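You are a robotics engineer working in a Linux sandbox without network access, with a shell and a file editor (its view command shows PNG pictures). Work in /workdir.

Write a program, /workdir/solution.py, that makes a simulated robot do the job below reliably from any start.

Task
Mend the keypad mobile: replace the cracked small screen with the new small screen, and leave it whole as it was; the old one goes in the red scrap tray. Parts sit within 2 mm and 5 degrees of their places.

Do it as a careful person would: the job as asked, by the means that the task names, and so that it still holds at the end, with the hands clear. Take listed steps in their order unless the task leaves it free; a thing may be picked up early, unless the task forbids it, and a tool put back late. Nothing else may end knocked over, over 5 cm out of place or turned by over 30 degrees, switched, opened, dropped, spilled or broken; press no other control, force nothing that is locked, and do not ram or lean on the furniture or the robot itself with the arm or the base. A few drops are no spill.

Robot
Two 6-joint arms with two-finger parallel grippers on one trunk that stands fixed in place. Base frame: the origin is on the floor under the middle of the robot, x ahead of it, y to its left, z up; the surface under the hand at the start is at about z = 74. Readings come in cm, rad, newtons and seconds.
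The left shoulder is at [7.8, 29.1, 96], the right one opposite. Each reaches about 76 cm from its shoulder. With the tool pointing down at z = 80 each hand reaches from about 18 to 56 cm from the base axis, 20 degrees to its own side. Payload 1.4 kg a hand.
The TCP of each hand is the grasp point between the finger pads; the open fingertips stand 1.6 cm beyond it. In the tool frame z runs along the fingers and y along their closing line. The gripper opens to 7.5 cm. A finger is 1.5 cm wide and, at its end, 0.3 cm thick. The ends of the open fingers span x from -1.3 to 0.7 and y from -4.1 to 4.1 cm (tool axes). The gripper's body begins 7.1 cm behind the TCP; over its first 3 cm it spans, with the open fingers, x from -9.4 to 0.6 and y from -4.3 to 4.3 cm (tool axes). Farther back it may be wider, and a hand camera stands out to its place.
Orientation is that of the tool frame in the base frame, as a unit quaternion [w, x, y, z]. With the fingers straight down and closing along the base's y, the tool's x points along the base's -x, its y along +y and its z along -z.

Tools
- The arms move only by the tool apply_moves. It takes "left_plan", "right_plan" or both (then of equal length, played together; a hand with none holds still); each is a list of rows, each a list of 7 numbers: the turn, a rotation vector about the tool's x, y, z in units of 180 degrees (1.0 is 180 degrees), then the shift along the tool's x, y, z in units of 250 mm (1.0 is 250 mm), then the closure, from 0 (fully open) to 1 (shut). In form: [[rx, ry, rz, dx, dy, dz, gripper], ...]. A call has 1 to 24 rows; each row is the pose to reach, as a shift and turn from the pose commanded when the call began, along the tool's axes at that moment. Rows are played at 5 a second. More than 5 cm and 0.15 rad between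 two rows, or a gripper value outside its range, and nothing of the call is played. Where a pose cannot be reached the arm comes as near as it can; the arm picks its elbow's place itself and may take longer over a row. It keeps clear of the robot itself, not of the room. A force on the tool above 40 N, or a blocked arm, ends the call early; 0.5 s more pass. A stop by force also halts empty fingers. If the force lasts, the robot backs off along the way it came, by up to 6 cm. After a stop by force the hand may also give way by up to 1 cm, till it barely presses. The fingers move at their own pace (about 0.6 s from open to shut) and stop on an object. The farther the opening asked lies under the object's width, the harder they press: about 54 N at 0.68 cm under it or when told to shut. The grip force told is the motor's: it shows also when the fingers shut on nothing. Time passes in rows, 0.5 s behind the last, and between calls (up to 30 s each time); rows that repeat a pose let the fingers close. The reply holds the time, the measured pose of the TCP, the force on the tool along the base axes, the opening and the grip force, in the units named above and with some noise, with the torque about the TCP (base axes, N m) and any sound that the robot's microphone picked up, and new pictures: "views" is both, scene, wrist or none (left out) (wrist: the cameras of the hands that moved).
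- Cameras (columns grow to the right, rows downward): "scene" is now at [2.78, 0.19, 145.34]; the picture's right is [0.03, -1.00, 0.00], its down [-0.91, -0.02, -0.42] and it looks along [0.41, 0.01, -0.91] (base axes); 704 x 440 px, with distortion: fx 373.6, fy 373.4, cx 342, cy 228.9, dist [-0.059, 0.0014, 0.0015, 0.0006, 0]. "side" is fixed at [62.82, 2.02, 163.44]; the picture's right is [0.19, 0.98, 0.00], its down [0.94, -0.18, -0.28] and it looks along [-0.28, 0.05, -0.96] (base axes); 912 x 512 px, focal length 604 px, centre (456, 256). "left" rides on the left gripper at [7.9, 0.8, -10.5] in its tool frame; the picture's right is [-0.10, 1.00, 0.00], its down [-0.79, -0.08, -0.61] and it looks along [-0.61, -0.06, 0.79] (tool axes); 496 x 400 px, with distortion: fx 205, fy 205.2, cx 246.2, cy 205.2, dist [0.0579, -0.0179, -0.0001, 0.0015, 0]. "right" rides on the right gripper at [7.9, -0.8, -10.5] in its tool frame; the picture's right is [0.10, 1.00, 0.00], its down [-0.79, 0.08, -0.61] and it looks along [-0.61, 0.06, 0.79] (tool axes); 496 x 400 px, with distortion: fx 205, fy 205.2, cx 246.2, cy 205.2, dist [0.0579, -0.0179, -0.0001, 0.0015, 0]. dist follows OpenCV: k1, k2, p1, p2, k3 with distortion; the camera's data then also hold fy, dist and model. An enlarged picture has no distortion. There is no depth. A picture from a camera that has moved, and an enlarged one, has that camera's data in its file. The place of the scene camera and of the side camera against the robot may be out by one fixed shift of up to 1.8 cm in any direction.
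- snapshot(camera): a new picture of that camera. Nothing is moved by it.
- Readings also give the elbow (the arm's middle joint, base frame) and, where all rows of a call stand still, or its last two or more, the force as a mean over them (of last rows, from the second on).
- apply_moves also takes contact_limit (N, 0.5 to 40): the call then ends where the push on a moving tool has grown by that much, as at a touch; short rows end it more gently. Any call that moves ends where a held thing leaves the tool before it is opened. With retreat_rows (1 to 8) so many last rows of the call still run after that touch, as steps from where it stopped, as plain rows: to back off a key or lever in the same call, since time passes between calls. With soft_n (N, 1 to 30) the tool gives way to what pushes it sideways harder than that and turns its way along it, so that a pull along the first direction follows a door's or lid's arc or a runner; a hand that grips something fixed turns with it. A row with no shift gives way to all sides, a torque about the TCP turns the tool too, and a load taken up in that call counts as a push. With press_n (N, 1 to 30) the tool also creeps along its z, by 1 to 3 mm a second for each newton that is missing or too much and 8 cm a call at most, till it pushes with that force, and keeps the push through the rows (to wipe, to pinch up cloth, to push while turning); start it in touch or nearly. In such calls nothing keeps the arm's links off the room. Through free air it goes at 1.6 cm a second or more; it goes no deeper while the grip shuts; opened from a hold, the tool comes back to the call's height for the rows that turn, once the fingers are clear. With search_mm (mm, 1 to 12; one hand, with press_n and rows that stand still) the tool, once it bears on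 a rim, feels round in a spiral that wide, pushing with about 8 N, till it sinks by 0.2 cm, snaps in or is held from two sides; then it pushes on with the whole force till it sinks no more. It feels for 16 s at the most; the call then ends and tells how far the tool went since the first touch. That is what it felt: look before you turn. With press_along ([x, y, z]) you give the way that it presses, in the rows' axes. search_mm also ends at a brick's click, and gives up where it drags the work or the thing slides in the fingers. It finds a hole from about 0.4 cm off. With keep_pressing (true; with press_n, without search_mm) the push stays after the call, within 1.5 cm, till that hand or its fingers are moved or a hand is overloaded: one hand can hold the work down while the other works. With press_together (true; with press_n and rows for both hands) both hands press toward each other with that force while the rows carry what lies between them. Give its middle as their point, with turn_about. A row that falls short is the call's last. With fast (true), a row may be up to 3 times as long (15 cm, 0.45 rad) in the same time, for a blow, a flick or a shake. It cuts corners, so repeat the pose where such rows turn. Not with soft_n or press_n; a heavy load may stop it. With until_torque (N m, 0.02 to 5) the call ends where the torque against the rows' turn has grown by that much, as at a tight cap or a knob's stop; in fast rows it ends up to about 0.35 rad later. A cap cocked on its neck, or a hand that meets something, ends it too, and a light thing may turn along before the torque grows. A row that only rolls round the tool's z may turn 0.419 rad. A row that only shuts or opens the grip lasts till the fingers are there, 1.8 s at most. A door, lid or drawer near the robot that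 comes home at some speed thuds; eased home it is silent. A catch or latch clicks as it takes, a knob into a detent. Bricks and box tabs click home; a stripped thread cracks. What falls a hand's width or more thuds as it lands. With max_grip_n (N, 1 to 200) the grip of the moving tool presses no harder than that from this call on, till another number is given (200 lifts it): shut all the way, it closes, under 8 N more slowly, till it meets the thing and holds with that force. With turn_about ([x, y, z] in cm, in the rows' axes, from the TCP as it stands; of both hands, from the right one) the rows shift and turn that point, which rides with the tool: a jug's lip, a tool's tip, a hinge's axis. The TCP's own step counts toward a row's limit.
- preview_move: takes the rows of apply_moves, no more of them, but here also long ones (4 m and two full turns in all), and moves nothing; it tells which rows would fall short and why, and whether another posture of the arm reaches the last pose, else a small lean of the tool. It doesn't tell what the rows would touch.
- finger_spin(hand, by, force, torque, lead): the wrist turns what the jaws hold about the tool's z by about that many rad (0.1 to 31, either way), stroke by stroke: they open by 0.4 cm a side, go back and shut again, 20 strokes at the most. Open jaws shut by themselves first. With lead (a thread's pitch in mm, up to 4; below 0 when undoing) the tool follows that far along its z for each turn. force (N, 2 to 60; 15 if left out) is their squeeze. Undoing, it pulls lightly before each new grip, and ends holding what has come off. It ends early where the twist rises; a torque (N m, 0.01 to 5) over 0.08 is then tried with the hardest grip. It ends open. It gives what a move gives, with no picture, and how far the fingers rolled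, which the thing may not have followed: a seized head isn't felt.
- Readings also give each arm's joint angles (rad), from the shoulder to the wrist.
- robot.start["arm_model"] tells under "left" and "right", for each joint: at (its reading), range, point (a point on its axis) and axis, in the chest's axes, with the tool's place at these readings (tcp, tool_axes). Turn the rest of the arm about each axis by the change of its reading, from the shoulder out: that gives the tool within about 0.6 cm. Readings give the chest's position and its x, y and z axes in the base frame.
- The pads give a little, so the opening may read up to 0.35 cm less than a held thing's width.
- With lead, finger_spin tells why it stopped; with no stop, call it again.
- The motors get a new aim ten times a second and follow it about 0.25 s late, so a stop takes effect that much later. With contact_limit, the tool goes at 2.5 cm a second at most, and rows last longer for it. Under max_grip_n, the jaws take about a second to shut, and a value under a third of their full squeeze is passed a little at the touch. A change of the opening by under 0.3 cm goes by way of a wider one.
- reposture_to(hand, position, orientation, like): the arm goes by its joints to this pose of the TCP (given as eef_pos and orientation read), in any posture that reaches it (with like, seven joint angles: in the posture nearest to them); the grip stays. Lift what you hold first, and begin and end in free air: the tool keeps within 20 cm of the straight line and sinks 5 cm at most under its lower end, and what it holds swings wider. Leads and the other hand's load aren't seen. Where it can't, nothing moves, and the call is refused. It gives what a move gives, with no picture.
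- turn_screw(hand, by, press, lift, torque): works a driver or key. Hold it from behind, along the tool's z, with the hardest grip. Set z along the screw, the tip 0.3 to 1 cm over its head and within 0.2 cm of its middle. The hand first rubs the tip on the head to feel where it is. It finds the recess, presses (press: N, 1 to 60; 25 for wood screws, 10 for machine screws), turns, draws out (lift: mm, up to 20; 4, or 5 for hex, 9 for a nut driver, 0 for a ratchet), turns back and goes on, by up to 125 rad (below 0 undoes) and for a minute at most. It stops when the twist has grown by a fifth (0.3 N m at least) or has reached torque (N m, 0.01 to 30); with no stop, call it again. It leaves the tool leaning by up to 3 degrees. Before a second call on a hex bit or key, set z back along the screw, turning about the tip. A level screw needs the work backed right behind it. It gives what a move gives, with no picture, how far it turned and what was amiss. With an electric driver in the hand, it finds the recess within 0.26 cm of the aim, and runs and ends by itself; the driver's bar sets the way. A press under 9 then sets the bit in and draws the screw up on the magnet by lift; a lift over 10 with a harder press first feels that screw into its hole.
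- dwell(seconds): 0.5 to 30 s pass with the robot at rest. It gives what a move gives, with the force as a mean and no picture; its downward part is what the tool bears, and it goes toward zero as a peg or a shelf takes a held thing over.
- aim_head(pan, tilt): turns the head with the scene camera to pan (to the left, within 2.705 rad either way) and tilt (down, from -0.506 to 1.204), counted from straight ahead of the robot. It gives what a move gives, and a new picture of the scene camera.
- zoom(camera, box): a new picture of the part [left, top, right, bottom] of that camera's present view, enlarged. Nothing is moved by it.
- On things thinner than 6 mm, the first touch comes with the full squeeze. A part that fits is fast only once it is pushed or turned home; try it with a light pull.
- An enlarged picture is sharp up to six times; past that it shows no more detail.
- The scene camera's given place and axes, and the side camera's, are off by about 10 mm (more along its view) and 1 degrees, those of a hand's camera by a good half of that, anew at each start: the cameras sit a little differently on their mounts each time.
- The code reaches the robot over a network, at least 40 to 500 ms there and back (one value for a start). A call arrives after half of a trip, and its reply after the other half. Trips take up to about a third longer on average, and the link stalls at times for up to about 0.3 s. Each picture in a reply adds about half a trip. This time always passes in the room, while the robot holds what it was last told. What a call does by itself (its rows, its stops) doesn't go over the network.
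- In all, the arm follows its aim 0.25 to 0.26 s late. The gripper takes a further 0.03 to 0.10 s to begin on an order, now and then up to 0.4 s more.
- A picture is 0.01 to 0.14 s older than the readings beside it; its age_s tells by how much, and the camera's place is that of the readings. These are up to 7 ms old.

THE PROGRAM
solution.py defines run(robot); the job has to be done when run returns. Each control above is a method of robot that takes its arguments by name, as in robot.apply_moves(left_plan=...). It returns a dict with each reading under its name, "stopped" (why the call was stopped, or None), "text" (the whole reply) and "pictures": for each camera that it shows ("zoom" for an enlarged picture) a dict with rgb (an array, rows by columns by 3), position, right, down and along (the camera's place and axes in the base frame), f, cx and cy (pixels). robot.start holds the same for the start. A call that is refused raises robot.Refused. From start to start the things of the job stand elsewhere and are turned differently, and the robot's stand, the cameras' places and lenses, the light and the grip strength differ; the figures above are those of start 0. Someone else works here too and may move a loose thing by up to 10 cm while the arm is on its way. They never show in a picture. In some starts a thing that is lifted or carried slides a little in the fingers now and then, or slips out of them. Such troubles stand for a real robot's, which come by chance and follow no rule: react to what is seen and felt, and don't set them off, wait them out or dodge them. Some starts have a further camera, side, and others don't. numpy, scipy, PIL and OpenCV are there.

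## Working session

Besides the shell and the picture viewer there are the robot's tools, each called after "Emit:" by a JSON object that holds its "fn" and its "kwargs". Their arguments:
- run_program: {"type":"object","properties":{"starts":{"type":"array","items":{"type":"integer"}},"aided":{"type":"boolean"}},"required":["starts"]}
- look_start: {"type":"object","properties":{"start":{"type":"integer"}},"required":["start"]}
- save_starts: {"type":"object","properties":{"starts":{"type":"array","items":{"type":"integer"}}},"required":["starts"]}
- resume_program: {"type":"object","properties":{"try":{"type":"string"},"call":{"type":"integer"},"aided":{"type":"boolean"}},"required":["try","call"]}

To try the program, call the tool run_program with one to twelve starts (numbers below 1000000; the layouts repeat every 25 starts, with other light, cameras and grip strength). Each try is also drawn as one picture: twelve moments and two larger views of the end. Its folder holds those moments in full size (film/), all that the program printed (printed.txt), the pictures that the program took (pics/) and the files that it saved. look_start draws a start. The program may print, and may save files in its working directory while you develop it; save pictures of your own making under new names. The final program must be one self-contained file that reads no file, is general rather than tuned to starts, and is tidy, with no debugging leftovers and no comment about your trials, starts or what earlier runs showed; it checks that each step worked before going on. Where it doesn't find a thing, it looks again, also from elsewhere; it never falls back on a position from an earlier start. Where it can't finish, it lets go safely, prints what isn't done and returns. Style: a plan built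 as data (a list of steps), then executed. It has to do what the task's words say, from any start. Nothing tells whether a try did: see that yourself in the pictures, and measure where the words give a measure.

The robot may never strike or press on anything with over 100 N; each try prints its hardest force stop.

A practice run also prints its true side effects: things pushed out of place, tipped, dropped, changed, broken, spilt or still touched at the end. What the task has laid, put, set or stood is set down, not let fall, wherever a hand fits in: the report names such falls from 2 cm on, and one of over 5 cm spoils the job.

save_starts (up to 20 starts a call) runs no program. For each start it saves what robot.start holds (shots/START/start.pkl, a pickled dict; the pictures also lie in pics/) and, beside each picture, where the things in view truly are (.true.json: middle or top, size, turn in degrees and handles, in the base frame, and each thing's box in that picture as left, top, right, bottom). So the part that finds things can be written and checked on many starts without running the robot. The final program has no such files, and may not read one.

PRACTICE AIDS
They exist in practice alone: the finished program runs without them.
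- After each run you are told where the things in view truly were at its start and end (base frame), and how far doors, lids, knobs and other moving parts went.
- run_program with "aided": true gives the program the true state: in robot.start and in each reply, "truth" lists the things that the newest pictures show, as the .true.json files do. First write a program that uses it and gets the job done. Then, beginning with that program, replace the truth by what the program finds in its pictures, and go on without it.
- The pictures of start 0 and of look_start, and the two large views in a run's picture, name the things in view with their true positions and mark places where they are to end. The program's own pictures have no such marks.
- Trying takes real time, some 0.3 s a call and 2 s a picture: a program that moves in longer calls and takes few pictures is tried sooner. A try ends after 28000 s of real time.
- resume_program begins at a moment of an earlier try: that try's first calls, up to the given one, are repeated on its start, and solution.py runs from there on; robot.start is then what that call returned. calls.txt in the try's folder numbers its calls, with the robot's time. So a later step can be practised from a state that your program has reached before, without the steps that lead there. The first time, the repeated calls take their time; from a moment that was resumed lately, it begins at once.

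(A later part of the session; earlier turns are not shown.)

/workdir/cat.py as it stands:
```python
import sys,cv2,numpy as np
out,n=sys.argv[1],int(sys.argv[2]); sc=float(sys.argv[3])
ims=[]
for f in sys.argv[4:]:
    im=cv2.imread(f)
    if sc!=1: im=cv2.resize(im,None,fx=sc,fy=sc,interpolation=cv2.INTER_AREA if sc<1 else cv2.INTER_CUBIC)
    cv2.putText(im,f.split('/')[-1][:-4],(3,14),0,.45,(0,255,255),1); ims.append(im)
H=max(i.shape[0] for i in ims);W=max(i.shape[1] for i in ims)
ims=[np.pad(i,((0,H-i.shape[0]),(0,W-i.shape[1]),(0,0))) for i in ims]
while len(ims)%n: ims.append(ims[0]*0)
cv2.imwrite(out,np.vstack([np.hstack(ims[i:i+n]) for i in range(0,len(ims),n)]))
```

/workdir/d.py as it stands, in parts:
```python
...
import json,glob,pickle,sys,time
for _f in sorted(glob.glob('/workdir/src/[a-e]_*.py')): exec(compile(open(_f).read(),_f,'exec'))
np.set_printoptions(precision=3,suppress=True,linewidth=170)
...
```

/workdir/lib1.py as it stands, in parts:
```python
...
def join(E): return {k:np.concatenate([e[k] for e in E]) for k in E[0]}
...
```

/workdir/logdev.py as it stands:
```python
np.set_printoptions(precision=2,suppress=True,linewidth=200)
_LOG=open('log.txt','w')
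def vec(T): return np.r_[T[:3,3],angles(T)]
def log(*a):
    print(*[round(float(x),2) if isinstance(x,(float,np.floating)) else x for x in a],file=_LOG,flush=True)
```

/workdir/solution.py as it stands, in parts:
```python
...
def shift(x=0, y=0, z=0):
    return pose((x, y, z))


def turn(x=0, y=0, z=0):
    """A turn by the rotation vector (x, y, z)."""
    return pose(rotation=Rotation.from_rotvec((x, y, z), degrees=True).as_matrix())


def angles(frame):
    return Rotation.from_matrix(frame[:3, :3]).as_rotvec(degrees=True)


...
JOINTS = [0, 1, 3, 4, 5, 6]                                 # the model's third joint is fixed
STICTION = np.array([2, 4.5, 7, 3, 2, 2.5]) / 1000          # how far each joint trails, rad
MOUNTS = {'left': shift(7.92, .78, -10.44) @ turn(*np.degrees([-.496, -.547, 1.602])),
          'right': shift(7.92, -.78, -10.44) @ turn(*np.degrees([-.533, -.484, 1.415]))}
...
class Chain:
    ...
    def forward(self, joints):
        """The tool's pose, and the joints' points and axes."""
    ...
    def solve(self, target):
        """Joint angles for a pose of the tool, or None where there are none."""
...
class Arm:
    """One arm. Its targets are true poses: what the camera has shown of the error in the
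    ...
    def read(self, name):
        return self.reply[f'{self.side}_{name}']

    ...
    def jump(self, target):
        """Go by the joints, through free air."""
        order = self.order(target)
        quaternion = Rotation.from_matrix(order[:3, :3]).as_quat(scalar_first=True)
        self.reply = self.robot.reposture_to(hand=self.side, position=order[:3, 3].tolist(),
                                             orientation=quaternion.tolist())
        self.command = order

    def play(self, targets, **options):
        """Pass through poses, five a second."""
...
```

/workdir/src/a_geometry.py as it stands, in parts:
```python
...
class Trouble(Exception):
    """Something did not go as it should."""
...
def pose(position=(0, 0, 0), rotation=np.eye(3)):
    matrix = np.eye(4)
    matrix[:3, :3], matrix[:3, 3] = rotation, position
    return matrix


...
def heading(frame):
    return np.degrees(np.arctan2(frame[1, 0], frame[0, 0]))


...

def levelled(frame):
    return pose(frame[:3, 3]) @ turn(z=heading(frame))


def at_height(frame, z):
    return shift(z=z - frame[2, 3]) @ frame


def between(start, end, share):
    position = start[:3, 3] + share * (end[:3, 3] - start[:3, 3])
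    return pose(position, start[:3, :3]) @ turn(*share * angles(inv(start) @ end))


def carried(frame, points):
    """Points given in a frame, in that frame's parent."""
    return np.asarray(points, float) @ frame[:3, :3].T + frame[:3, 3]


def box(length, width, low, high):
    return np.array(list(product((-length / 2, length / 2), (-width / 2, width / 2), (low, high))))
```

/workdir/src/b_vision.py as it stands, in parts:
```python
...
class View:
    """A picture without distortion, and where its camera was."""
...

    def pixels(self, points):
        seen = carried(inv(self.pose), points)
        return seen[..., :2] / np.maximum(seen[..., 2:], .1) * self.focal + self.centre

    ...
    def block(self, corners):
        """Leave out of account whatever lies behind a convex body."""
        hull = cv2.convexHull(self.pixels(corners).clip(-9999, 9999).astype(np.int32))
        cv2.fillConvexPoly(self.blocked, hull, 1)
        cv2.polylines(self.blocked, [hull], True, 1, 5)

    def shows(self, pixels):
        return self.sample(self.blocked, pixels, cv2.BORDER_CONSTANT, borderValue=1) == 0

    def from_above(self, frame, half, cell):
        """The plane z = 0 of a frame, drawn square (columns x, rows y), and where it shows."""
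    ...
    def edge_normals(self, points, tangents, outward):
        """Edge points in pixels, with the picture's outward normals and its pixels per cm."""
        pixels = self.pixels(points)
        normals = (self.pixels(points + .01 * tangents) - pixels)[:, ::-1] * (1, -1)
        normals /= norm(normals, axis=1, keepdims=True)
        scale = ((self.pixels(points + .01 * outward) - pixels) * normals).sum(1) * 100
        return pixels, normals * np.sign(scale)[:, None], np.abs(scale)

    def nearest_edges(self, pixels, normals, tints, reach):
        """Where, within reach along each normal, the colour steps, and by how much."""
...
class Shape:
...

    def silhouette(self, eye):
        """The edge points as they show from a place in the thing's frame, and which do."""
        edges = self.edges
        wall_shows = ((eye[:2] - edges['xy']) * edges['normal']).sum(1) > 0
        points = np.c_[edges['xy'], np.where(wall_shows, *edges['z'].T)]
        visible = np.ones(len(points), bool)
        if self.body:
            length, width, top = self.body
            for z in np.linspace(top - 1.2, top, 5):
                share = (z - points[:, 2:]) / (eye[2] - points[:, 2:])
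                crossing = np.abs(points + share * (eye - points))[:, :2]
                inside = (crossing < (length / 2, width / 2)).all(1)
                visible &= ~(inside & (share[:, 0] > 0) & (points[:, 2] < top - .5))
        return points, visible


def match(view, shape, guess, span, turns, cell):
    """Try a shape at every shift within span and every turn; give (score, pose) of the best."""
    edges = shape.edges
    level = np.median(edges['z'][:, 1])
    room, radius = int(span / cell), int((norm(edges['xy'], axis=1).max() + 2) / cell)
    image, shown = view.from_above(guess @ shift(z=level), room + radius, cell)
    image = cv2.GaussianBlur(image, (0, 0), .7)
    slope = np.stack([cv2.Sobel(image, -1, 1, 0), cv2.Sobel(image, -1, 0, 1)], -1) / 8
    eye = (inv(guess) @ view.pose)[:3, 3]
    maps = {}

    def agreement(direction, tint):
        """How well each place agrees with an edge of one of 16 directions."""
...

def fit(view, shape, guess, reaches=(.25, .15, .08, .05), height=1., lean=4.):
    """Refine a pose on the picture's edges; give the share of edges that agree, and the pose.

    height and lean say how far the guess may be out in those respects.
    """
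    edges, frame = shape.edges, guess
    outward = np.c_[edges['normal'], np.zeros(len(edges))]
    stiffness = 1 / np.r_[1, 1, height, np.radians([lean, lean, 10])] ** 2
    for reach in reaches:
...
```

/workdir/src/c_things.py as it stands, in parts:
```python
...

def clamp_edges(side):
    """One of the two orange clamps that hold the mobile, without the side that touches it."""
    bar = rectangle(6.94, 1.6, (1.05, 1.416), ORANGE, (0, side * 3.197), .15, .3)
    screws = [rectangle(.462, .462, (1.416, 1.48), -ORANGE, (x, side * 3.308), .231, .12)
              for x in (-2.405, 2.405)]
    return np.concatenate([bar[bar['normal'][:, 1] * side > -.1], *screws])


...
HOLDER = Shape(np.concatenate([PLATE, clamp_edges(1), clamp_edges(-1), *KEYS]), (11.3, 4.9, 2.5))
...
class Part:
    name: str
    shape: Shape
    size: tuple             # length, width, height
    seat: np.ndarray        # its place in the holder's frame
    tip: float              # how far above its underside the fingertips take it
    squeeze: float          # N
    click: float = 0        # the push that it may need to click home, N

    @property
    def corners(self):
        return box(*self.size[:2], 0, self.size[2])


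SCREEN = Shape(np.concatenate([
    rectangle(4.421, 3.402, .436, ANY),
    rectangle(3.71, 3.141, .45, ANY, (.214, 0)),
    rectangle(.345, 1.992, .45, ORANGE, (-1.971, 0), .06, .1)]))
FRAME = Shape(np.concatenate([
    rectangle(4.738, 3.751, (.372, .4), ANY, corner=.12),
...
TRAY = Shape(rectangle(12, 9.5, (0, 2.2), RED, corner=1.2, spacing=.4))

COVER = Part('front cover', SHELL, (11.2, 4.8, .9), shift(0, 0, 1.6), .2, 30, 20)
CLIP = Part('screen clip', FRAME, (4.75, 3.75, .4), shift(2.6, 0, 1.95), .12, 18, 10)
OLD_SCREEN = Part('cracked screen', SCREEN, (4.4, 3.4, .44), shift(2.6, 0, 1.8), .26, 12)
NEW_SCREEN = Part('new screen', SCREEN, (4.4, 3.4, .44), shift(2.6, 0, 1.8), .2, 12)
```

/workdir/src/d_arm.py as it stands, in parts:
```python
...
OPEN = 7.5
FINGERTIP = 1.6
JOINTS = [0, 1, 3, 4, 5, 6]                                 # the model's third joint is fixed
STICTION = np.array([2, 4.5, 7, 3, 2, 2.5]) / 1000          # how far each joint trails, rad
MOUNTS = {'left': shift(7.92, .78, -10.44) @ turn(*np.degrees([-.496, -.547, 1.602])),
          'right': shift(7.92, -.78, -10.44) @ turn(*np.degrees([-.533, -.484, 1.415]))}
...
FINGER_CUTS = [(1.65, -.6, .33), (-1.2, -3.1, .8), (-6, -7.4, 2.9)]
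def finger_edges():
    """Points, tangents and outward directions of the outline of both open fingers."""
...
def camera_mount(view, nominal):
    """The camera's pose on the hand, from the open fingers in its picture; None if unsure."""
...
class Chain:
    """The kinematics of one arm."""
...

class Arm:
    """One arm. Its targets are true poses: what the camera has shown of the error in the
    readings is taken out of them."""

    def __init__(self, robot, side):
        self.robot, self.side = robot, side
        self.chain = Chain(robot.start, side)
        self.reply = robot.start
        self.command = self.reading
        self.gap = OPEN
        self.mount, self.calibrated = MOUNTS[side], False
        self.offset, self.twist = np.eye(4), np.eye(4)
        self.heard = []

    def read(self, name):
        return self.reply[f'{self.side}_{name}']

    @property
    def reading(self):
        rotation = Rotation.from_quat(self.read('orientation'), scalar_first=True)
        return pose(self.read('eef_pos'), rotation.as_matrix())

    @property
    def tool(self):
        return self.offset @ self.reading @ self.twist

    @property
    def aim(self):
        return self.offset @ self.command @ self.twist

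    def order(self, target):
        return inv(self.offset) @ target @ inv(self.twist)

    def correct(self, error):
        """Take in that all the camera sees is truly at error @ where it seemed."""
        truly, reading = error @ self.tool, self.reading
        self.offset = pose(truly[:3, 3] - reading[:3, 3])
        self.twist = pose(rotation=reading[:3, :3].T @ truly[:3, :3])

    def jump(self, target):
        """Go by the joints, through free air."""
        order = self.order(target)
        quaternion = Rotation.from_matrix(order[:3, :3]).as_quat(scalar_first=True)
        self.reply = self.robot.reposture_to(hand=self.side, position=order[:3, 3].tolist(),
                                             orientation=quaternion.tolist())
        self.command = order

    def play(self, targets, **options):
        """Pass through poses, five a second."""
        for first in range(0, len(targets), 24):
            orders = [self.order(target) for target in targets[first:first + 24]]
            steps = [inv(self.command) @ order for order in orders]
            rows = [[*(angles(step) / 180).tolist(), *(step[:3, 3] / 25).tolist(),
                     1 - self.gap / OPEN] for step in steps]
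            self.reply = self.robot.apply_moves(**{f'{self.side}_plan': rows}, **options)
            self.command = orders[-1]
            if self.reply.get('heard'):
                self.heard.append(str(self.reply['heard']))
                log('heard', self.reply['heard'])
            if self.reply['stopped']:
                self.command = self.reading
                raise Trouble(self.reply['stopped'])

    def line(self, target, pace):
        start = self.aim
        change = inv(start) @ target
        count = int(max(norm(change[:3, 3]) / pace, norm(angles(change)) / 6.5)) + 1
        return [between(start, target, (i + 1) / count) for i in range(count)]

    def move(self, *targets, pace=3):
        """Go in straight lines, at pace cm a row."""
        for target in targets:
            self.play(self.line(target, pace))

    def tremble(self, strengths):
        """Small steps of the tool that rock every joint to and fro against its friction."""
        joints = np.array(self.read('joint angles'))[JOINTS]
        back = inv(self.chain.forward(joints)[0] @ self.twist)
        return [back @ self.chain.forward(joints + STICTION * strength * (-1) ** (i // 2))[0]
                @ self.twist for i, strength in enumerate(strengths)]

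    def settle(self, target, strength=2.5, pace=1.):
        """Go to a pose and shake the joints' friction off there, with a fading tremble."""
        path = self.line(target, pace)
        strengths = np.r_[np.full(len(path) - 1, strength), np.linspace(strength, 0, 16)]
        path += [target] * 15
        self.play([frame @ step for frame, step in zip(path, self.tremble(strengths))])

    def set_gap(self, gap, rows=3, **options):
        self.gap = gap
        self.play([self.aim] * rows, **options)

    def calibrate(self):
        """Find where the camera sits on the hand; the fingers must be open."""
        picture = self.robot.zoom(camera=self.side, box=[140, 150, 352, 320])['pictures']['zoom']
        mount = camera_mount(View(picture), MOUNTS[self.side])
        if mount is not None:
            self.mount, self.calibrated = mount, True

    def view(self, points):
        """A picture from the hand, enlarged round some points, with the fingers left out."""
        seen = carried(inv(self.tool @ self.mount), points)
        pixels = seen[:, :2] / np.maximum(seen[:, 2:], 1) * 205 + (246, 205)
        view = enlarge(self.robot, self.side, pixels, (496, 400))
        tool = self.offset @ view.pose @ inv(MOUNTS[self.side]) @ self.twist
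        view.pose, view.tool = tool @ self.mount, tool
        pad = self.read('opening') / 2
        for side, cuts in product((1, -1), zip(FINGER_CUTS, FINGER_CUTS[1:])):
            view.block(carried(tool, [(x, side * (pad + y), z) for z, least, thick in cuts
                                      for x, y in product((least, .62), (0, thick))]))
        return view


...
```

```bash
cd /workdir && cat > exp.py <<'E'
DOWN=turn(y=180)
def run(robot):
    A=Arm(robot,'left'); J=shift(38.4,9.4,74)@turn(z=45); S=J@shift(2.6,0,0)
    A.jump(S@shift(z=8)@DOWN)
    for x,y,h in((24,10,45),(22,10,45),(20,10,45),(22,0,0),(25,0,0),(22,20,45),(22,10,225)):
        for pitch in(0,-10,-20,-28):
            T=shift(x,y,76.8)@turn(z=h)@turn(y=-pitch)@DOWN; st=inv(A.command)@T
            r=robot.preview_move(left_plan=[[*(angles(st)/180).tolist(),*(st[:3,3]/25).tolist(),0]])
            log(x,y,h,pitch,'cam',(T@MOUNTS['left'])[:3,3],A.chain.solve(T) is not None,r['text'][:230])
            if 'every row' in r['text']: break
    rng=np.random.default_rng(0)
    def trem(st,per,sg):
        q=np.array(A.read('joint angles'))[JOINTS]; b=inv(A.chain.forward(q)[0])
        return [b@A.chain.forward(q+STICTION*sg*s*(-1)**(i//per))[0] for i,s in enumerate(st)]
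    one=np.ones(6); alt=np.array([1,-1,1,-1,1,1])
    for S in(S,shift(49,4,74)@turn(z=45)):
      A.jump(S@shift(z=8)@DOWN)
      for name,st,per,sg in(('a',np.linspace(2.5,0,20),2,one),('b',np.linspace(2.2,.4,24),2,one),('c',np.linspace(2.2,.4,24),2,alt),('d',np.linspace(4,1,24),1,one),('e',np.linspace(4,1,24),1,alt),('f',np.linspace(1.6,.5,24),2,one),('g',np.linspace(2,.3,24),3,one)):
        es=[];qs=[]
        for i in range(8):
            T=S@shift(*rng.normal(0,.1,2),8+.6*(i%2))@DOWN; st=np.array(st); st[-1]=0
            A.play([T@d for d in trem(st,per,sg)]); es.append((inv(S)@A.tool)[:3,3]-(inv(S)@T)[:3,3]); qs.append((np.array(A.read('joint angles'))[JOINTS]-A.chain.solve(T))*1000)
        log(name,np.mean(es,0),np.std(es,0),np.mean(qs,0).round(1),np.std(qs,0).round(1))
E
cat src/[a-d]_*.py logdev.py exp.py > solution.py; tail -1 runs/011_start0/calls.txt; ls runs/011_start0/pics | grep png | tr '\n' ' '
```

```text
247 462.5 s zoom
140_zoom.png 141_zoom.png 144_zoom.png 147_zoom.png 149_zoom.png 152_zoom.png 154_zoom.png 157_zoom.png 159_zoom.png 162_zoom.png 164_zoom.png 166_zoom.png 169_zoom.png 171_zoom.png 175_zoom.png 177_zoom.png 179_zoom.png 182_zoom.png 184_zoom.png 186_zoom.png 189_zoom.png 191_zoom.png 193_zoom.png 197_zoom.png 199_zoom.png 202_zoom.png 204_zoom.png 207_zoom.png 210_zoom.png 212_zoom.png 214_zoom.png 218_zoom.png 220_zoom.png 222_zoom.png 225_zoom.png 229_zoom.png 231_zoom.png 233_zoom.png 235_zoom.png 240_zoom.png 242_zoom.png 244_zoom.png 247_zoom.png 249_zoom.png 251_zoom.png 253_zoom.png 258_zoom.png 261_zoom.png 263_zoom.png 265_zoom.png 268_zoom.png 272_zoom.png 274_zoom.png 276_zoom.png 279_zoom.png 281_zoom.png 283_zoom.png 285_zoom.png 288_zoom.png 292_zoom.png 
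```

Emit:
{"fn": "resume_program", "kwargs": {"try": "010_start0", "call": 111}}

```text
start 0: the program ran to its end; ended at 763 s after 127 calls; force stops 0; side effects: none; picture: runs/012_start0/film.png
truly, at the start (base frame, cm): keypad middle [36.6, 7.6, 76.2], turned -45.0 degrees; new small screen middle [20.9, 10.1, 75.2], turned -41.0 degrees; front cover middle [38.4, 9.4, 76.0], turned -45.0 degrees; cracked small screen middle [40.2, 11.2, 76.0], turned -45.0 degrees; scrap top [47.6, 0.2, 74.4], turned -45.0 degrees; parts mat middle [26.7, 16.7, 74.5], turned -41.0 degrees; charging port board middle [19.3, 27.8, 75.2], turned -48.0 degrees; earpiece middle [15.6, 24.1, 75.2], turned -42.0 degrees; fingerprint sensor plate middle [23.0, 31.5, 75.0], turned -47.0 degrees; red scrap tray middle [47.6, 0.2, 75.1], turned -45.0 degrees; small main board middle [26.8, 35.3, 75.2], turned -43.0 degrees; parts mat middle [16.5, 30.6, 74.5], turned -45.0 degrees; twin camera middle [14.6, 34.7, 75.3], turned -49.0 degrees; compact battery middle [19.9, 39.9, 75.3], turned -47.0 degrees; leaflet middle [63.7, 30.4, 87.3], turned -41.0 degrees
truly, at the end (base frame, cm): keypad middle [36.6, 7.6, 76.2], turned -45.0 degrees; new small screen middle [20.9, 10.1, 75.2], turned -41.0 degrees; screen clip middle [45.4, 17.1, 74.2], turned -45.0 degrees; front cover middle [30.4, 20.5, 74.8], turned -45.0 degrees; cracked small screen middle [40.2, 11.2, 76.0], turned -45.0 degrees; scrap top [47.1, 0.6, 74.4], turned -45.0 degrees; red scrap tray middle [47.1, 0.6, 75.1], turned -45.0 degrees; parts mat middle [26.7, 16.7, 74.5], turned -41.0 degrees; leaflet middle [63.7, 30.4, 87.3], turned -41.0 degrees; fingerprint sensor plate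 middle [23.0, 31.5, 75.0], turned -47.0 degrees; charging port board middle [19.3, 27.8, 75.2], turned -48.0 degrees; small main board middle [26.8, 35.3, 75.2], turned -43.0 degrees; earpiece middle [15.6, 24.1, 75.2], turned -42.0 degrees; vibration motor middle [12.1, 20.6, 75.2], turned -48.0 degrees; parts mat middle [16.5, 30.6, 74.5], turned -45.0 degrees
```

```bash
cd /workdir && cat runs/012_start0/log.txt | sed 's/  */ /g'
```

```text
24 10 45 0 cam [17.85 4.95 87.24] True every row is in reach
22 10 45 0 cam [15.85 4.95 87.24] True every row is in reach
20 10 45 0 cam [13.85 4.95 87.24] True left hand would fall short: row 1 (row 1: the arm would meet the robot's body; short by 1.3 cm and 0.0 rad; no clear posture reaches the last pose from here; it does with the tool turned by [0.0, 0.262, 0.0] rad about the base axe
20 10 45 -10 cam [15.22 6.32 88.46] True left hand would fall short: row 1 (row 1: the arm would meet the robot's body; short by 0.7 cm and 0.0 rad; no clear posture reaches the last pose from here; it does with the tool turned by [-0.192, 0.192, 0.0] rad about the base 
20 10 45 -20 cam [16.71 7.81 89.32] True every row is in reach
22 0 0 0 cam [14.08 0.78 87.24] True every row is in reach
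25 0 0 0 cam [17.08 0.78 87.24] True every row is in reach
22 20 45 0 cam [15.85 14.95 87.24] True every row is in reach
22 10 225 0 cam [28.15 15.05 87.24] True left hand would fall short: row 1 (row 1: joint 6 at its end (1 is at the shoulder); short by 14.1 cm and 2.339 rad; no clear posture reaches the last pose from here)
22 10 225 -10 cam [26.78 13.68 88.46] True left hand would fall short: row 1 (row 1: joint 6 at its end (1 is at the shoulder); short by 14.1 cm and 2.339 rad; no clear posture reaches the last pose from here)
22 10 225 -20 cam [25.29 12.19 89.32] True left hand would fall short: row 1 (row 1: joint 6 at its end (1 is at the shoulder); short by 14.1 cm and 2.339 rad; no clear posture reaches the last pose from here)
22 10 225 -28 cam [24.03 10.93 89.74] True left hand would fall short: row 1 (row 1: joint 6 at its end (1 is at the shoulder); short by 14.1 cm and 2.321 rad; no clear posture reaches the last pose from here)
a [-0. 0.03 -0.02] [0.05 0.03 0.05] [-0.4 1.7 -0.7 0.6 -0.7 -1.2] [0.8 1.1 3. 3.1 1.7 0.9]
b [-0.01 0.04 -0.05] [0.03 0.03 0.03] [-0.4 1. 1.1 -0.6 -0.7 -0.9] [1.1 1.4 1.7 1.4 1. 1.2]
c [-0.01 0.03 -0.03] [0.03 0.03 0.05] [ 0. -0.3 0.8 -1. 0. -0.9] [1.1 1.6 3.4 3.5 1.6 0.7]
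d [ 0.01 0.08 -0.06] [0.06 0.07 0.06] [-1.1 2. -0.7 2.5 0.3 -0.1] [1.3 1.8 4.2 2.9 1. 1.1]
e [-0.03 0.07 -0.06] [0.02 0.04 0.02] [ 0.2 1.1 1.6 0.1 0.5 -0.7] [0.7 1. 1.7 2.5 1.6 1.8]
f [-0.04 0.03 -0.06] [0.04 0.04 0.02] [ 0.5 0.8 0.8 -0. 0.8 1.1] [1. 0.8 1.5 1.6 1.3 2.1]
g [-0.02 0.02 -0.03] [0.02 0.03 0.04] [-0.3 0.3 1.6 -1.3 -1.2 -0.6] [0.8 1.1 2.2 2. 0.9 1.6]
a [-0.01 -0.03 0.05] [0.04 0.04 0.07] [ 0.4 7.1 -15.9 9.7 0. -0.9] [0.9 3.5 8.2 4.9 1.9 1.6]
b [-0.01 0.01 -0.03] [0.06 0.05 0.1 ] [ 0.4 -2.8 7. -5.4 -0.7 -1.4] [1.4 4.5 8.8 5.7 1. 1.4]
c [-0.03 0.02 -0.04] [0.03 0.02 0.03] [ 0.4 1. -1. 0.5 -0.5 0.5] [1. 2.5 5.5 4. 1. 1.3]
d [-0.06 0.03 0.03] [0.09 0.04 0.07] [ 0.7 -2. 3.6 -0.8 1. 1.6] [ 1.9 5.8 12.3 8.3 1.4 1.7]
e [-0.03 0.02 -0.04] [0.06 0.03 0.08] [ 0.6 -4.7 10. -7. 1.5 -0.3] [1. 2.5 5.6 3.4 1.4 1.2]
f [-0.04 0.04 -0.08] [0.05 0.05 0.1 ] [ 0.6 -2.7 8.8 -5.9 -1. -1. ] [1.1 2. 6. 3.9 1.4 1.7]
g [-0.06 0.03 -0.1 ] [0.06 0.07 0.09] [ 1.2 -1.8 7.1 -5.1 -0.2 -0.6] [ 1.4 5.7 13.1 8.2 1.3 2. ]
```

```bash
cd /workdir && python3 cat.py v/a.png 3 1.3 runs/011_start0/pics/{229,233,240,242,247,193}_zoom.png
```

```text
(no output)
```

View /workdir/v/a.png

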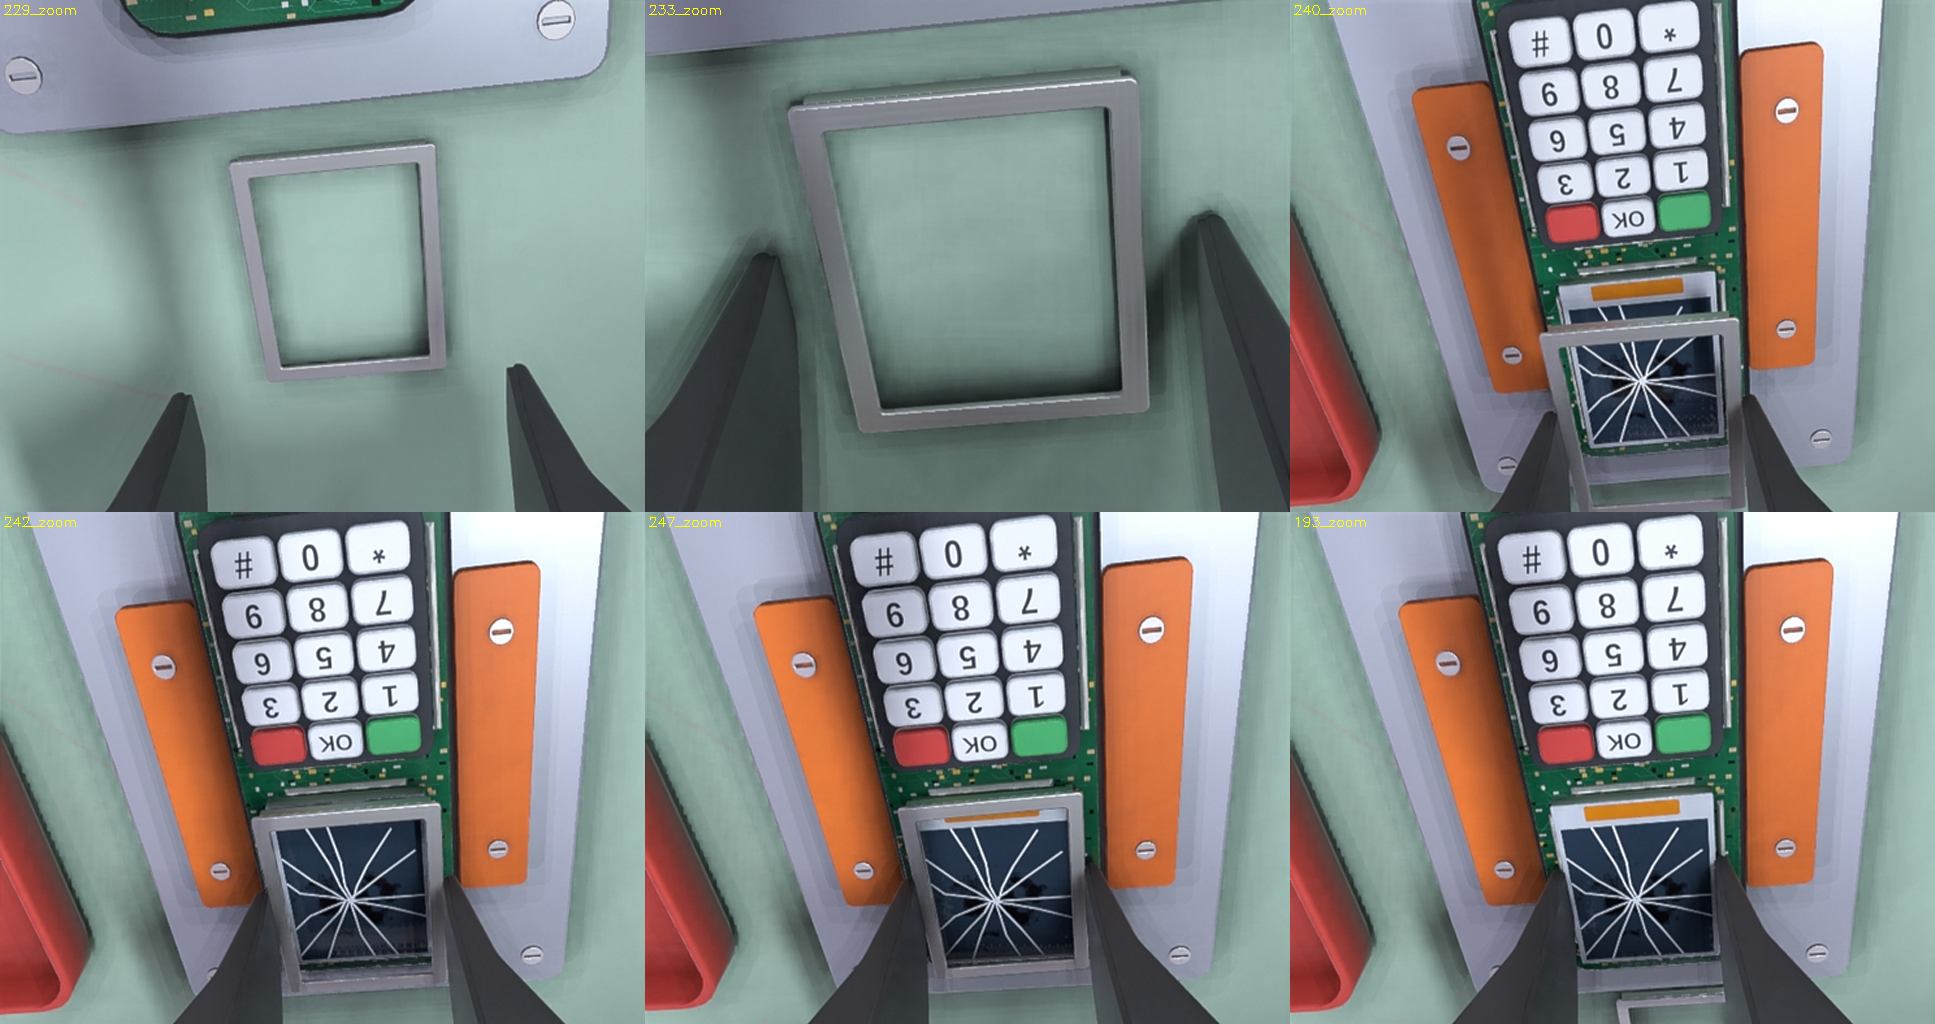

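```bash
cd /workdir && python3 - <<'E'
import re
s=open('src/a_geometry.py').read()
s=s.replace('''def levelled(frame):
    return pose(frame[:3, 3]) @ turn(z=heading(frame))


def at_height(frame, z):
    return shift(z=z - frame[2, 3]) @ frame
''','''def levelled(frame):
    return pose(frame[:3, 3]) @ turn(z=heading(frame))


def raised(frame, by):
    return shift(z=by) @ frame


def at_height(frame, z):
    return raised(frame, z - frame[2, 3])


def apart(one, other):
    """The distance between two poses, seen from above."""
    return norm((one - other)[:2, 3])
''')
open('src/a_geometry.py','w').write(s)

s=open('src/b_vision.py').read()
s=s[:s.index('def fit(')]+'''def fit(view, shape, guess, reaches, height, lean):
    """Refine a pose on the picture's edges; give the share of edges that agree, and the pose.

    height and lean say how far the guess may be out in those respects.
    """
    edges, frame = shape.edges, guess
    outward = np.c_[edges['normal'], np.zeros(len(edges))]
    stiffness = 1 / np.r_[1, 1, height, np.radians([lean, lean, 10])] ** 2
    for reach in reaches:
        points, visible = shape.silhouette((inv(frame) @ view.pose)[:3, 3])
        pixels, normals, scale = view.edge_normals(
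            carried(frame, points), np.cross(outward, (0, 0, 1)) @ frame[:3, :3].T,
            outward @ frame[:3, :3].T)
        visible &= view.shows(pixels[None])[0]
        found, contrast = view.nearest_edges(pixels, normals, edges['tint'],
                                             (reach * scale).clip(2, 40))
        usable = visible & (contrast > 4)
        if usable.sum() < 15:
            return 0., frame
        for _ in range(5):
            local = inv(view.pose) @ frame
            seen = carried(local, points)
            misses = ((found - view.pixels(carried(frame, points))) * normals).sum(1)
            push = np.c_[normals, -(normals * seen[:, :2]).sum(1) / seen[:, 2]]
            push = push * view.focal / seen[:, 2:] @ local[:3, :3]
            jacobian = np.c_[push, np.cross(points, push)]
            spread = max(2.2 * np.median(np.abs(misses[usable])), .5)
            weights = usable * np.minimum(contrast / 30, 1) / (1 + (misses / spread) ** 2) ** 2
            weighted = jacobian.T * weights / (2 * spread) ** 2
            moved = inv(guess) @ frame
            moved = np.r_[moved[:3, 3], np.radians(angles(moved))]
            step = np.linalg.solve(weighted @ jacobian + np.diag(stiffness),
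                                   weighted @ misses - stiffness * moved)
            frame = frame @ shift(*step[:3]) @ turn(*np.degrees(step[3:]))
    agree = usable / (1 + (misses / np.maximum(.03 * scale, .8)) ** 4)
    view.last = dict(pixels=pixels, found=found, normals=normals, usable=usable, visible=visible, agree=agree > .5, misses=misses)  #DEV
    ends = np.abs(outward[:, 0]) > np.abs(outward[:, 1])
    return min(agree[group].sum() / max(visible[group].sum(), .45 * group.sum())
               for group in (ends, ~ends)), frame


def locate(view, shape, guess, span, swing, rises=(0,), height=.5, lean=4):
    """Find a shape within span and swing of a guess, trying it at some heights above that.

    Gives the share of its edges that show there, and its pose.
    """
    ray = view.pose[:3, 3] - guess[:3, 3]
    cell = max(.05, span / 120, min(span / 12, .12), .8 * norm(ray) / view.focal)
    count = int(np.radians(swing) * shape.radius / (2.5 * cell)) + 1
    turns = np.linspace(-swing, swing, 2 * count + 1)
    reaches = np.geomspace(2.5 * cell, .05, 4)
    starts = [match(view, shape, pose(ray * rise / ray[2]) @ guess, span, turns, cell)[1]
              for rise in rises]
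    return max((fit(view, shape, start, reaches, height, lean) for start in starts),
               key=lambda result: result[0])


'''
s=s.replace('''    def silhouette(self, eye):''','''    @property
    def radius(self):
        return norm(self.edges['xy'], axis=1).max()

    def surroundings(self, frame, margin):
        """Corners of the room that the thing takes up, with a margin round it."""
        length, width = 2 * (np.abs(self.edges['xy']).max(0) + margin)
        return carried(frame, box(length, width, 0, self.edges['z'].max()))

    def silhouette(self, eye):''')
s=s.replace("int((norm(edges['xy'], axis=1).max() + 2) / cell)","int((shape.radius + 2) / cell)")
s=s.replace('''    def pixels(self, points):''','''    @property
    def size(self):
        return np.array(self.rgb.shape[1::-1])

    def pixels(self, points):''')
open('src/b_vision.py','w').write(s)

s=open('src/d_arm.py').read()
s=s[:s.index('class Arm:')]+'''class Arm:
    """One arm. Its targets are true poses: what its camera has shown of the error in the
    readings is allowed for, as a shift of the wrist and a turn about it."""

    def __init__(self, robot, side):
        self.robot, self.side = robot, side
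        self.chain = Chain(robot.start, side)
        self.lens = View(robot.start['pictures'][side])
        self.reply = robot.start
        self.command = self.reading
        self.gap = OPEN
        self.mount, self.calibrated = MOUNTS[side], False
        self.offset, self.twist = np.zeros(3), np.eye(3)
        self.heard = ''
        self.parked = False

    def read(self, name):
        return self.reply[f'{self.side}_{name}']

    @property
    def reading(self):
        rotation = Rotation.from_quat(self.read('orientation'), scalar_first=True)
        return pose(self.read('eef_pos'), rotation.as_matrix())

    @property
    def tool(self):
        return self.truly(self.reading)

    @property
    def aim(self):
        return self.truly(self.command)

    def truly(self, reading):
        wrist = reading @ WRIST
        return pose(wrist[:3, 3] + self.offset, self.twist @ wrist[:3, :3]) @ inv(WRIST)

    def order(self, target):
        wrist = target @ WRIST
        return pose(wrist[:3, 3] - self.offset, self.twist.T @ wrist[:3, :3]) @ inv(WRIST)

    def correct(self, error):
        """Take in that all the camera sees is truly at error @ where it seemed."""
        truly, read = error @ self.tool @ WRIST, self.reading @ WRIST
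        self.offset, self.twist = (truly - read)[:3, 3], truly[:3, :3] @ read[:3, :3].T

    def strain(self, target):
        """How awkward a pose is for the arm: infinite if it is out of reach or unsafe."""
        order = self.order(target)
        if (carried(target, HAND)[:, 2].min() < BENCH + 3.5
                or (order @ MOUNTS[self.side])[0, 3] < SHOULDERS
                or norm((order @ WRIST)[:2, 3] - self.chain.points[0, :2]) > 62):
            return np.inf
        joints = self.chain.solve(order)
        if joints is None:
            return np.inf
        spare = np.abs(self.chain.range.clip(None, 9) - joints[:, None]).min(1)
        if abs(joints[5]) > self.chain.range[5, 1] or spare.min() < .06 or spare[2] < .3:
            return np.inf
        return 30 * max(.7 - spare[2], 0) + 30 * max(.2 - spare.min(), 0)

    def jump(self, target):
        """Go by the joints, through free air."""
        order = self.order(target)
        quaternion = Rotation.from_matrix(order[:3, :3]).as_quat(scalar_first=True)
        reply = self.robot.reposture_to(hand=self.side, position=order[:3, 3].tolist(),
                                        orientation=quaternion.tolist())
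        self.take_in(reply, order)

    def play(self, targets, **options):
        """Pass through poses, five a second."""
        for first in range(0, len(targets), 24):
            orders = [self.order(target) for target in targets[first:first + 24]]
            steps = [inv(self.command) @ order for order in orders]
            rows = [[*(angles(step) / 180).tolist(), *(step[:3, 3] / 25).tolist(),
                     1 - self.gap / OPEN] for step in steps]
            self.take_in(self.robot.apply_moves(**{f'{self.side}_plan': rows}, **options),
                         orders[-1])

    def take_in(self, reply, order):
        self.reply, self.command, self.parked = reply, order, False
        self.heard += str(reply.get('heard', ''))
        if reply.get('heard'): log('heard', reply['heard'])  #DEV
        if reply['stopped']:
            self.command = self.reading
            raise Trouble(reply['stopped'])

    def line(self, start, target, pace):
        change = inv(start) @ target
        count = int(max(norm(change[:3, 3]) / pace, norm(angles(change)) / 6)) + 1
        return [between(start, target, (i + 1) / count) for i in range(count)]

    def move(self, *targets, pace=3):
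        """Go in straight lines, at pace cm a row."""
        self.play([frame for start, target in zip((self.aim, *targets), targets)
                   for frame in self.line(start, target, pace)])

    def tremble(self, path, strengths):
        """Follow a path while every joint rocks to and fro against its friction."""
        joints = np.array(self.read('joint angles'))[JOINTS]
        back = inv(self.chain.forward(joints)[0])
        self.play([frame @ back @ self.chain.forward(
            joints + STICTION * strength * (-1) ** (i // 2))[0]
            for i, (frame, strength) in enumerate(zip(path, strengths))])

    def settle(self, target, within=.07):
        """Come to rest at a pose in free air, shaking off the friction with a fading tremble."""
        if norm((target - self.aim)[:3, 3]) > 1.5 or norm(angles(inv(self.aim) @ target)) > 3:
            self.move(target, pace=1.5)
        for _ in range(4):
            self.tremble([target] * 24, np.r_[np.linspace(2.2, .4, 23), 0])
            log('   settle', (self.tool - target)[:3, 3])
            if np.abs((self.tool - target)[:3, 3]).max() < within:
                break

    def ease(self, target):
        """Go slowly to a pose close by, with a slight tremble that keeps the joints free."""
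        start = self.aim
        self.tremble([between(start, target, min(i / 10, 1)) for i in range(1, 25)],
                     np.r_[np.full(10, 1.4), np.linspace(1.4, .4, 13), 0])
        log('   ease', (self.tool - target)[:3, 3], self.read('force'))

    def set_gap(self, gap, rows=3, **options):
        self.gap = gap
        self.play([self.aim] * rows, **options)

    def rise(self):
        """Draw the hand up to where it may go by the joints."""
        if self.aim[2, 3] < BENCH + 10:
            self.move(self.above(self.aim), pace=2)

    def above(self, target):
        """A pose high over a target, drawn in toward the shoulder if it has to be."""
        high = at_height(target, max(BENCH + 10.2, target[2, 3]))
        inward = np.r_[self.chain.points[0, :2] - high[:2, 3], 0]
        return min((pose(inward * by / norm(inward)) @ high for by in (0, 2, 4, -2)),
                   key=lambda frame: min(self.strain(frame), 99))

    def park(self):
        """Leave the bench to the head's camera and the other arm."""
        if not self.parked:
            self.rise()
            self.jump(shift(28, 38 if self.side == 'left' else -38, BENCH + 26) @ DOWN)
            self.parked = True

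    def calibrate(self):
        """Find where the camera sits on the hand, from the open fingers."""
        self.set_gap(OPEN, 4)
        self.lens.pose = MOUNTS[self.side]
        view = enlarge(self.robot, self.side, self.lens, finger_edges()[0], 12)
        mount = camera_mount(view, MOUNTS[self.side])
        if mount is not None:
            self.mount, self.calibrated = mount, True

    def view(self, points):
        """A picture from the hand, enlarged round some points, with the fingers left out."""
        self.lens.pose = self.tool @ self.mount
        view = enlarge(self.robot, self.side, self.lens, points, 5)
        view.pose = self.lens.pose
        pad = self.read('opening') / 2
        for side, cuts in product((1, -1), zip(FINGER_CUTS, FINGER_CUTS[1:])):
            view.block(carried(self.tool, [(x, side * (pad + y), z) for z, least, thick in cuts
                                           for x, y in product((least, .62), (0, thick))]))
        return view


def enlarge(robot, camera, whole, points, margin):
    """An enlarged part of a camera's whole view that takes in some points."""
    pixels, size = whole.pixels(points), whole.size
    low, high = (pixels.min(0) - margin).clip(0, size), (pixels.max(0) + margin).clip(0, size)
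    half = size * max(((high - low) / size).max(), 1 / 6) / 2
    middle = ((low + high) / 2).clip(half, size - half)
    corners = [int(value) for value in np.r_[middle - half, middle + half]]
    return View(robot.zoom(camera=camera, box=corners)['pictures']['zoom'])


'''
s=s.replace("self.chain.range.clip(None, 9)","self.chain.range")
s=s.replace('''STICTION = np.array([2, 4.5, 7, 3, 2, 2.5]) / 1000          # how far each joint trails, rad
''','''STICTION = np.array([2, -4.5, 7, -3, 2, 2.5]) / 1000        # how far the joints trail, rad
DOWN = turn(y=180)
WRIST = shift(-4.5, 0, -16.5)
HAND = [*product((-9.4, .6), (-4.3, 4.3), (-7.1,)), *product((7, 10.5), (-3, 3), (-9,))]
SHOULDERS = 16.2                                            # the least x for a hand's camera
''')
open('src/d_arm.py','w').write(s)

s=open('src/c_things.py').read()
s=s.replace("def clamp_edges","BENCH = 74\n\n\ndef clamp_edges",1)
s=s.replace("click: float = 0        # the push that it may need to click home, N","clicks: bool")
s=s.replace(".2, 30, 20)",".2, 30, True)").replace(".12, 18, 10)",".15, 18, True)").replace(".26, 12)",".27, 12, False)").replace(".2, 12)",".2, 12, False)")
open('src/c_things.py','w').write(s)
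E
cat > src/e_job.py <<'E'
# ---------------------------------------------------------------- the job

CARRY = BENCH + 4.2     # the height of a carried part's underside
FOUND = .72             # the share of a thing's edges that has to show


@dataclass
class Grip:
    """A way to take a part by its long sides: which arm, from which end, at what slant."""
    arm: Arm
    flip: float
    pitch: float

    def on(self, part):
        """The tool's pose in the part's frame."""
        corner = .55 * abs(np.sin(np.radians(self.pitch)))
        return (shift(z=part.tip + corner) @ turn(z=self.flip) @ turn(y=-self.pitch)
                @ shift(z=FINGERTIP) @ DOWN)


def bare_bench(view, holder):
    """A function that tells how far a point of the bench is from anything that isn't bench."""
    half, cell = 160, .25
    middle = pose((*holder[:2, 3], BENCH))
    image, shown = view.from_above(middle, half, cell)
    hue = cv2.GaussianBlur(image / (image.sum(2, keepdims=True) + 1), (0, 0), .8)
    steps = np.arange(-half, half + 1) * cell
    distance = np.hypot(steps[None], steps[:, None])
    ring = hue[shown & (distance > 9) & (distance < 18)][::10]
    usual = ring[(norm(ring[:, None] - ring, axis=2) < .012).sum(1).argmax()]
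    bare = shown & (norm(hue - usual, axis=2) < .026)
    bare = cv2.medianBlur(bare.astype(np.uint8), 3)
    room = cv2.distanceTransform(np.pad(bare, 1), cv2.DIST_L2, 5)[1:-1, 1:-1] * cell
    dump('bare', image=image, room=room)

    def clearance(point):
        x, y = np.round((point[:2] - middle[:2, 3]) / cell + half).astype(int).clip(0, 2 * half)
        return room[y, x]
    return clearance


def cracked(view, place):
    """Whether thin bright lines run over the glass of the screen at this place."""
    image, shown = view.from_above(place @ shift(.2, 0, .45), 33, .04)
    grey = image.mean(2)
    lines = cv2.morphologyEx(grey, cv2.MORPH_TOPHAT, np.ones((7, 7))) > 8 + .15 * grey
    log('   cracks', (lines & shown).mean() * 100)
    return (lines & shown).mean() > .02


class Job:
    def __init__(self, robot):
        self.robot = robot
        self.arms = [Arm(robot, 'left'), Arm(robot, 'right')]
        self.head = self.holder = self.tray = self.clearance = None
        self.places = {}                            # where each part was last seen
        self.untouched = {COVER, CLIP, OLD_SCREEN}  # parts still as they were built in
        self.arm = self.part = self.held = None     # the arm at work, its part, the part's pose

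    # ------------------------------------------------------------ looking

    def head_view(self, points):
        return enlarge(self.robot, 'scene', self.head, points, 5)

    def clear_view(self):
        for arm in self.arms:
            arm.park()

    def lookout(self, place):
        """Bring a hand's camera high over a place; None if no hand gets there."""
        for pitch, angle, arm in product((0, -20, 20), (0, 45, -45), self.arms):
            target = at_height(pose(place[:3, 3]), BENCH + 13) @ turn(z=angle) \
                @ turn(y=-pitch) @ DOWN
            if arm.strain(target) < np.inf:
                self.engage(arm)
                arm.rise()
                arm.jump(target)
                return arm
        return None

    def search(self, name, shape, near, span, hide=(), accept=None):
        """Look for a thing patch by patch, nearest first: with the head, then with a hand."""
        steps = 2 * span * np.arange(-2, 3)
        patches = [pose((*near[:2, 3], BENCH)) @ shift(x, y) for x, y in product(steps, steps)]
        patches = [patch for patch in sorted(patches, key=lambda patch: apart(patch, near))
                   if 14 - span < patch[0, 3] < 66 + span and abs(patch[1, 3]) < 32 + span]
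        self.clear_view()
        for by_hand, patch in product((False, True), patches):
            arm = self.lookout(patch) if by_hand else None
            if by_hand and arm is None:
                continue
            look = arm.view if by_hand else self.head_view
            guess, doubts = patch, [(span + 1, 180), (1, 180)]
            for reach, swing in doubts:
                view = look(carried(guess, box(*[2 * (reach + shape.radius)] * 2, 0, 2)))
                for corners in hide:
                    view.block(corners)
                share, guess = seek(view, shape, guess, reach, swing,
                                    (0, 1) if by_hand else (0,), .3, 3 if by_hand else 1.5)
                log('search', name, 'hand' if by_hand else 'head', share, vec(guess))
                guess = levelled(guess)
                if share < FOUND / 2:
                    break
            if share > FOUND and (accept is None or accept(view, guess)):
                return guess
        raise Trouble(f'the {name} was not found')

    def search_part(self, part):
        hide = [HOLDER.surroundings(self.holder, -2.7)] if COVER in self.untouched else []
        accept = None
        if part.shape is SCREEN:
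            def accept(view, place):
                return cracked(view, place) == (part is OLD_SCREEN)
        if part is not OLD_SCREEN and OLD_SCREEN in self.places.keys() - self.untouched:
            hide.append(SCREEN.surroundings(self.places[OLD_SCREEN], .5))
        self.places[part] = self.search(part.name, part.shape,
                                        self.places.get(part, self.holder), 11, hide, accept)

    def survey(self):
        """Find the mobile in its holder, the tray and the new screen."""
        self.clear_view()
        self.head = View(self.robot.aim_head(pan=0, tilt=1.05)['pictures']['scene'])
        self.holder = at_height(self.search('mobile', HOLDER, shift(42), 26), BENCH)
        self.places = {part: self.holder @ part.seat for part in self.untouched}
        self.tray = self.search('scrap tray', TRAY, self.holder, 22)
        self.search_part(NEW_SCREEN)

    def align(self, view, span=.6):
        """Learn from the holder in a hand's picture where that hand truly is."""
        rough = span > 2
        share, seen = seek(view, HOLDER, self.holder, span, 8 if rough else 2,
                           (-1.2, 0, 1.2) if rough else (0,), 1.5, 6)
        if span > 1:
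            share, seen = seek(view, HOLDER, seen, .5, 1.5, height=1)
        log('  align', share, vec(inv(self.holder) @ seen))
        if share < .5:
            raise Trouble("the holder does not show in the hand's picture")
        self.arm.correct(self.holder @ inv(seen))
        view.pose = self.arm.tool @ self.arm.mount

    def holder_view(self, margin=0):
        return self.arm.view(carried(self.holder, box(12.5 + margin, 8.6 + margin, 1, 3)))

    def engage(self, arm):
        """Let one arm work and the other stand aside."""
        for other in self.arms:
            if other is not arm:
                other.park()
        self.arm = arm

    def calibrate(self, grip):
        """Over the holder, measure where a hand's camera sits and how its readings err."""
        arm = grip.arm
        for back in (0, 3, 6):
            arm.rise()
            arm.jump(arm.above(self.holder @ shift(-back) @ grip.on(COVER)))
            arm.calibrate()
            if arm.calibrated:
                log('  bias', arm.offset, angles(pose(rotation=arm.twist)))
                return self.align(self.holder_view(7), 4)
        raise Trouble("the fingers do not show clearly in the hand's picture")

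    def in_seat(self, part, place, within):
        error = inv(self.holder @ part.seat) @ place
        angle = abs(heading(error))
        return (norm(error[:2, 3]) < within and abs(error[2, 3]) < 1.5 * within
                and min(angle, 180 - angle if part is CLIP else 180) < 20 * within)

    def in_tray(self, place):
        return (np.abs((inv(self.tray) @ place)[:2, 3]) < (4.5, 3.3)).all() \
            and place[2, 3] < self.tray[2, 3] + 1.8

    # ------------------------------------------------------------ planning

    def seat_for(self, part, arm):
        yield 0, self.holder @ part.seat
        if part is CLIP:
            yield 5, self.holder @ part.seat @ turn(z=180)

    def tray_for(self, part, arm):
        """Places in the tray: on the arm's side of it, leaning if the arm is short."""
        outward = self.tray[:2, 3] - arm.chain.points[0, :2]
        outward = np.r_[outward / norm(outward), 0]
        nearer = (-3 * outward @ self.tray[:3, :3]).clip((-1.8, -.7, 0), (1.8, .7, 0))
        middle = carried(self.tray, nearer + (0, 0, .4))
        start = heading(self.places[part])
        for lean, angle in product((0, 8, 15, 22, 28), (0, 20, -20, 40, -40, 70, -70)):
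            yield (lean / 2 + abs(angle) / 20,
                   pose(middle + (0, 0, .045 * lean)) @ turn(*np.cross(outward, (0, 0, lean)))
                   @ turn(z=start + angle))

    def bench_for(self, part, arm):
        """Bare places on the bench, the nearest and least turned first."""
        length, width, _ = part.size
        start, spots = levelled(self.places[part]), []
        for x, y, angle in product(range(22, 62), range(-30, 31), (0, 25, -25, 50, -50, 90, -90)):
            middle = np.array([x, y])
            if self.clearance(middle) > width / 2 + 2.4:
                along = np.radians(heading(start) + angle)
                along = np.array([np.cos(along), np.sin(along)]) * (length - width) / 2
                if min(self.clearance(middle + side * along) for side in (1, -1)) > width / 2 + 1.8:
                    beyond = max(norm(middle) - norm(self.holder[:2, 3]), 0)
                    spots.append((norm(middle - start[:2, 3]) / 3 + abs(angle) / 20 + beyond,
                                  x, y, angle))
        for cost, x, y, angle in sorted(spots)[:1500:5]:
            yield cost, shift(x, y, BENCH) @ turn(z=heading(start) + angle)

    def effort(self, arm, hold, start, end):
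        """How awkward it is to carry a part to a place and down; hold is the tool on the part."""
        start, high = (at_height(place, CARRY + 1) @ hold for place in (start, end))
        total = 0
        for target in (end @ hold, high, between(start, high, .33), between(start, high, .67)):
            total = max(total, arm.strain(target))
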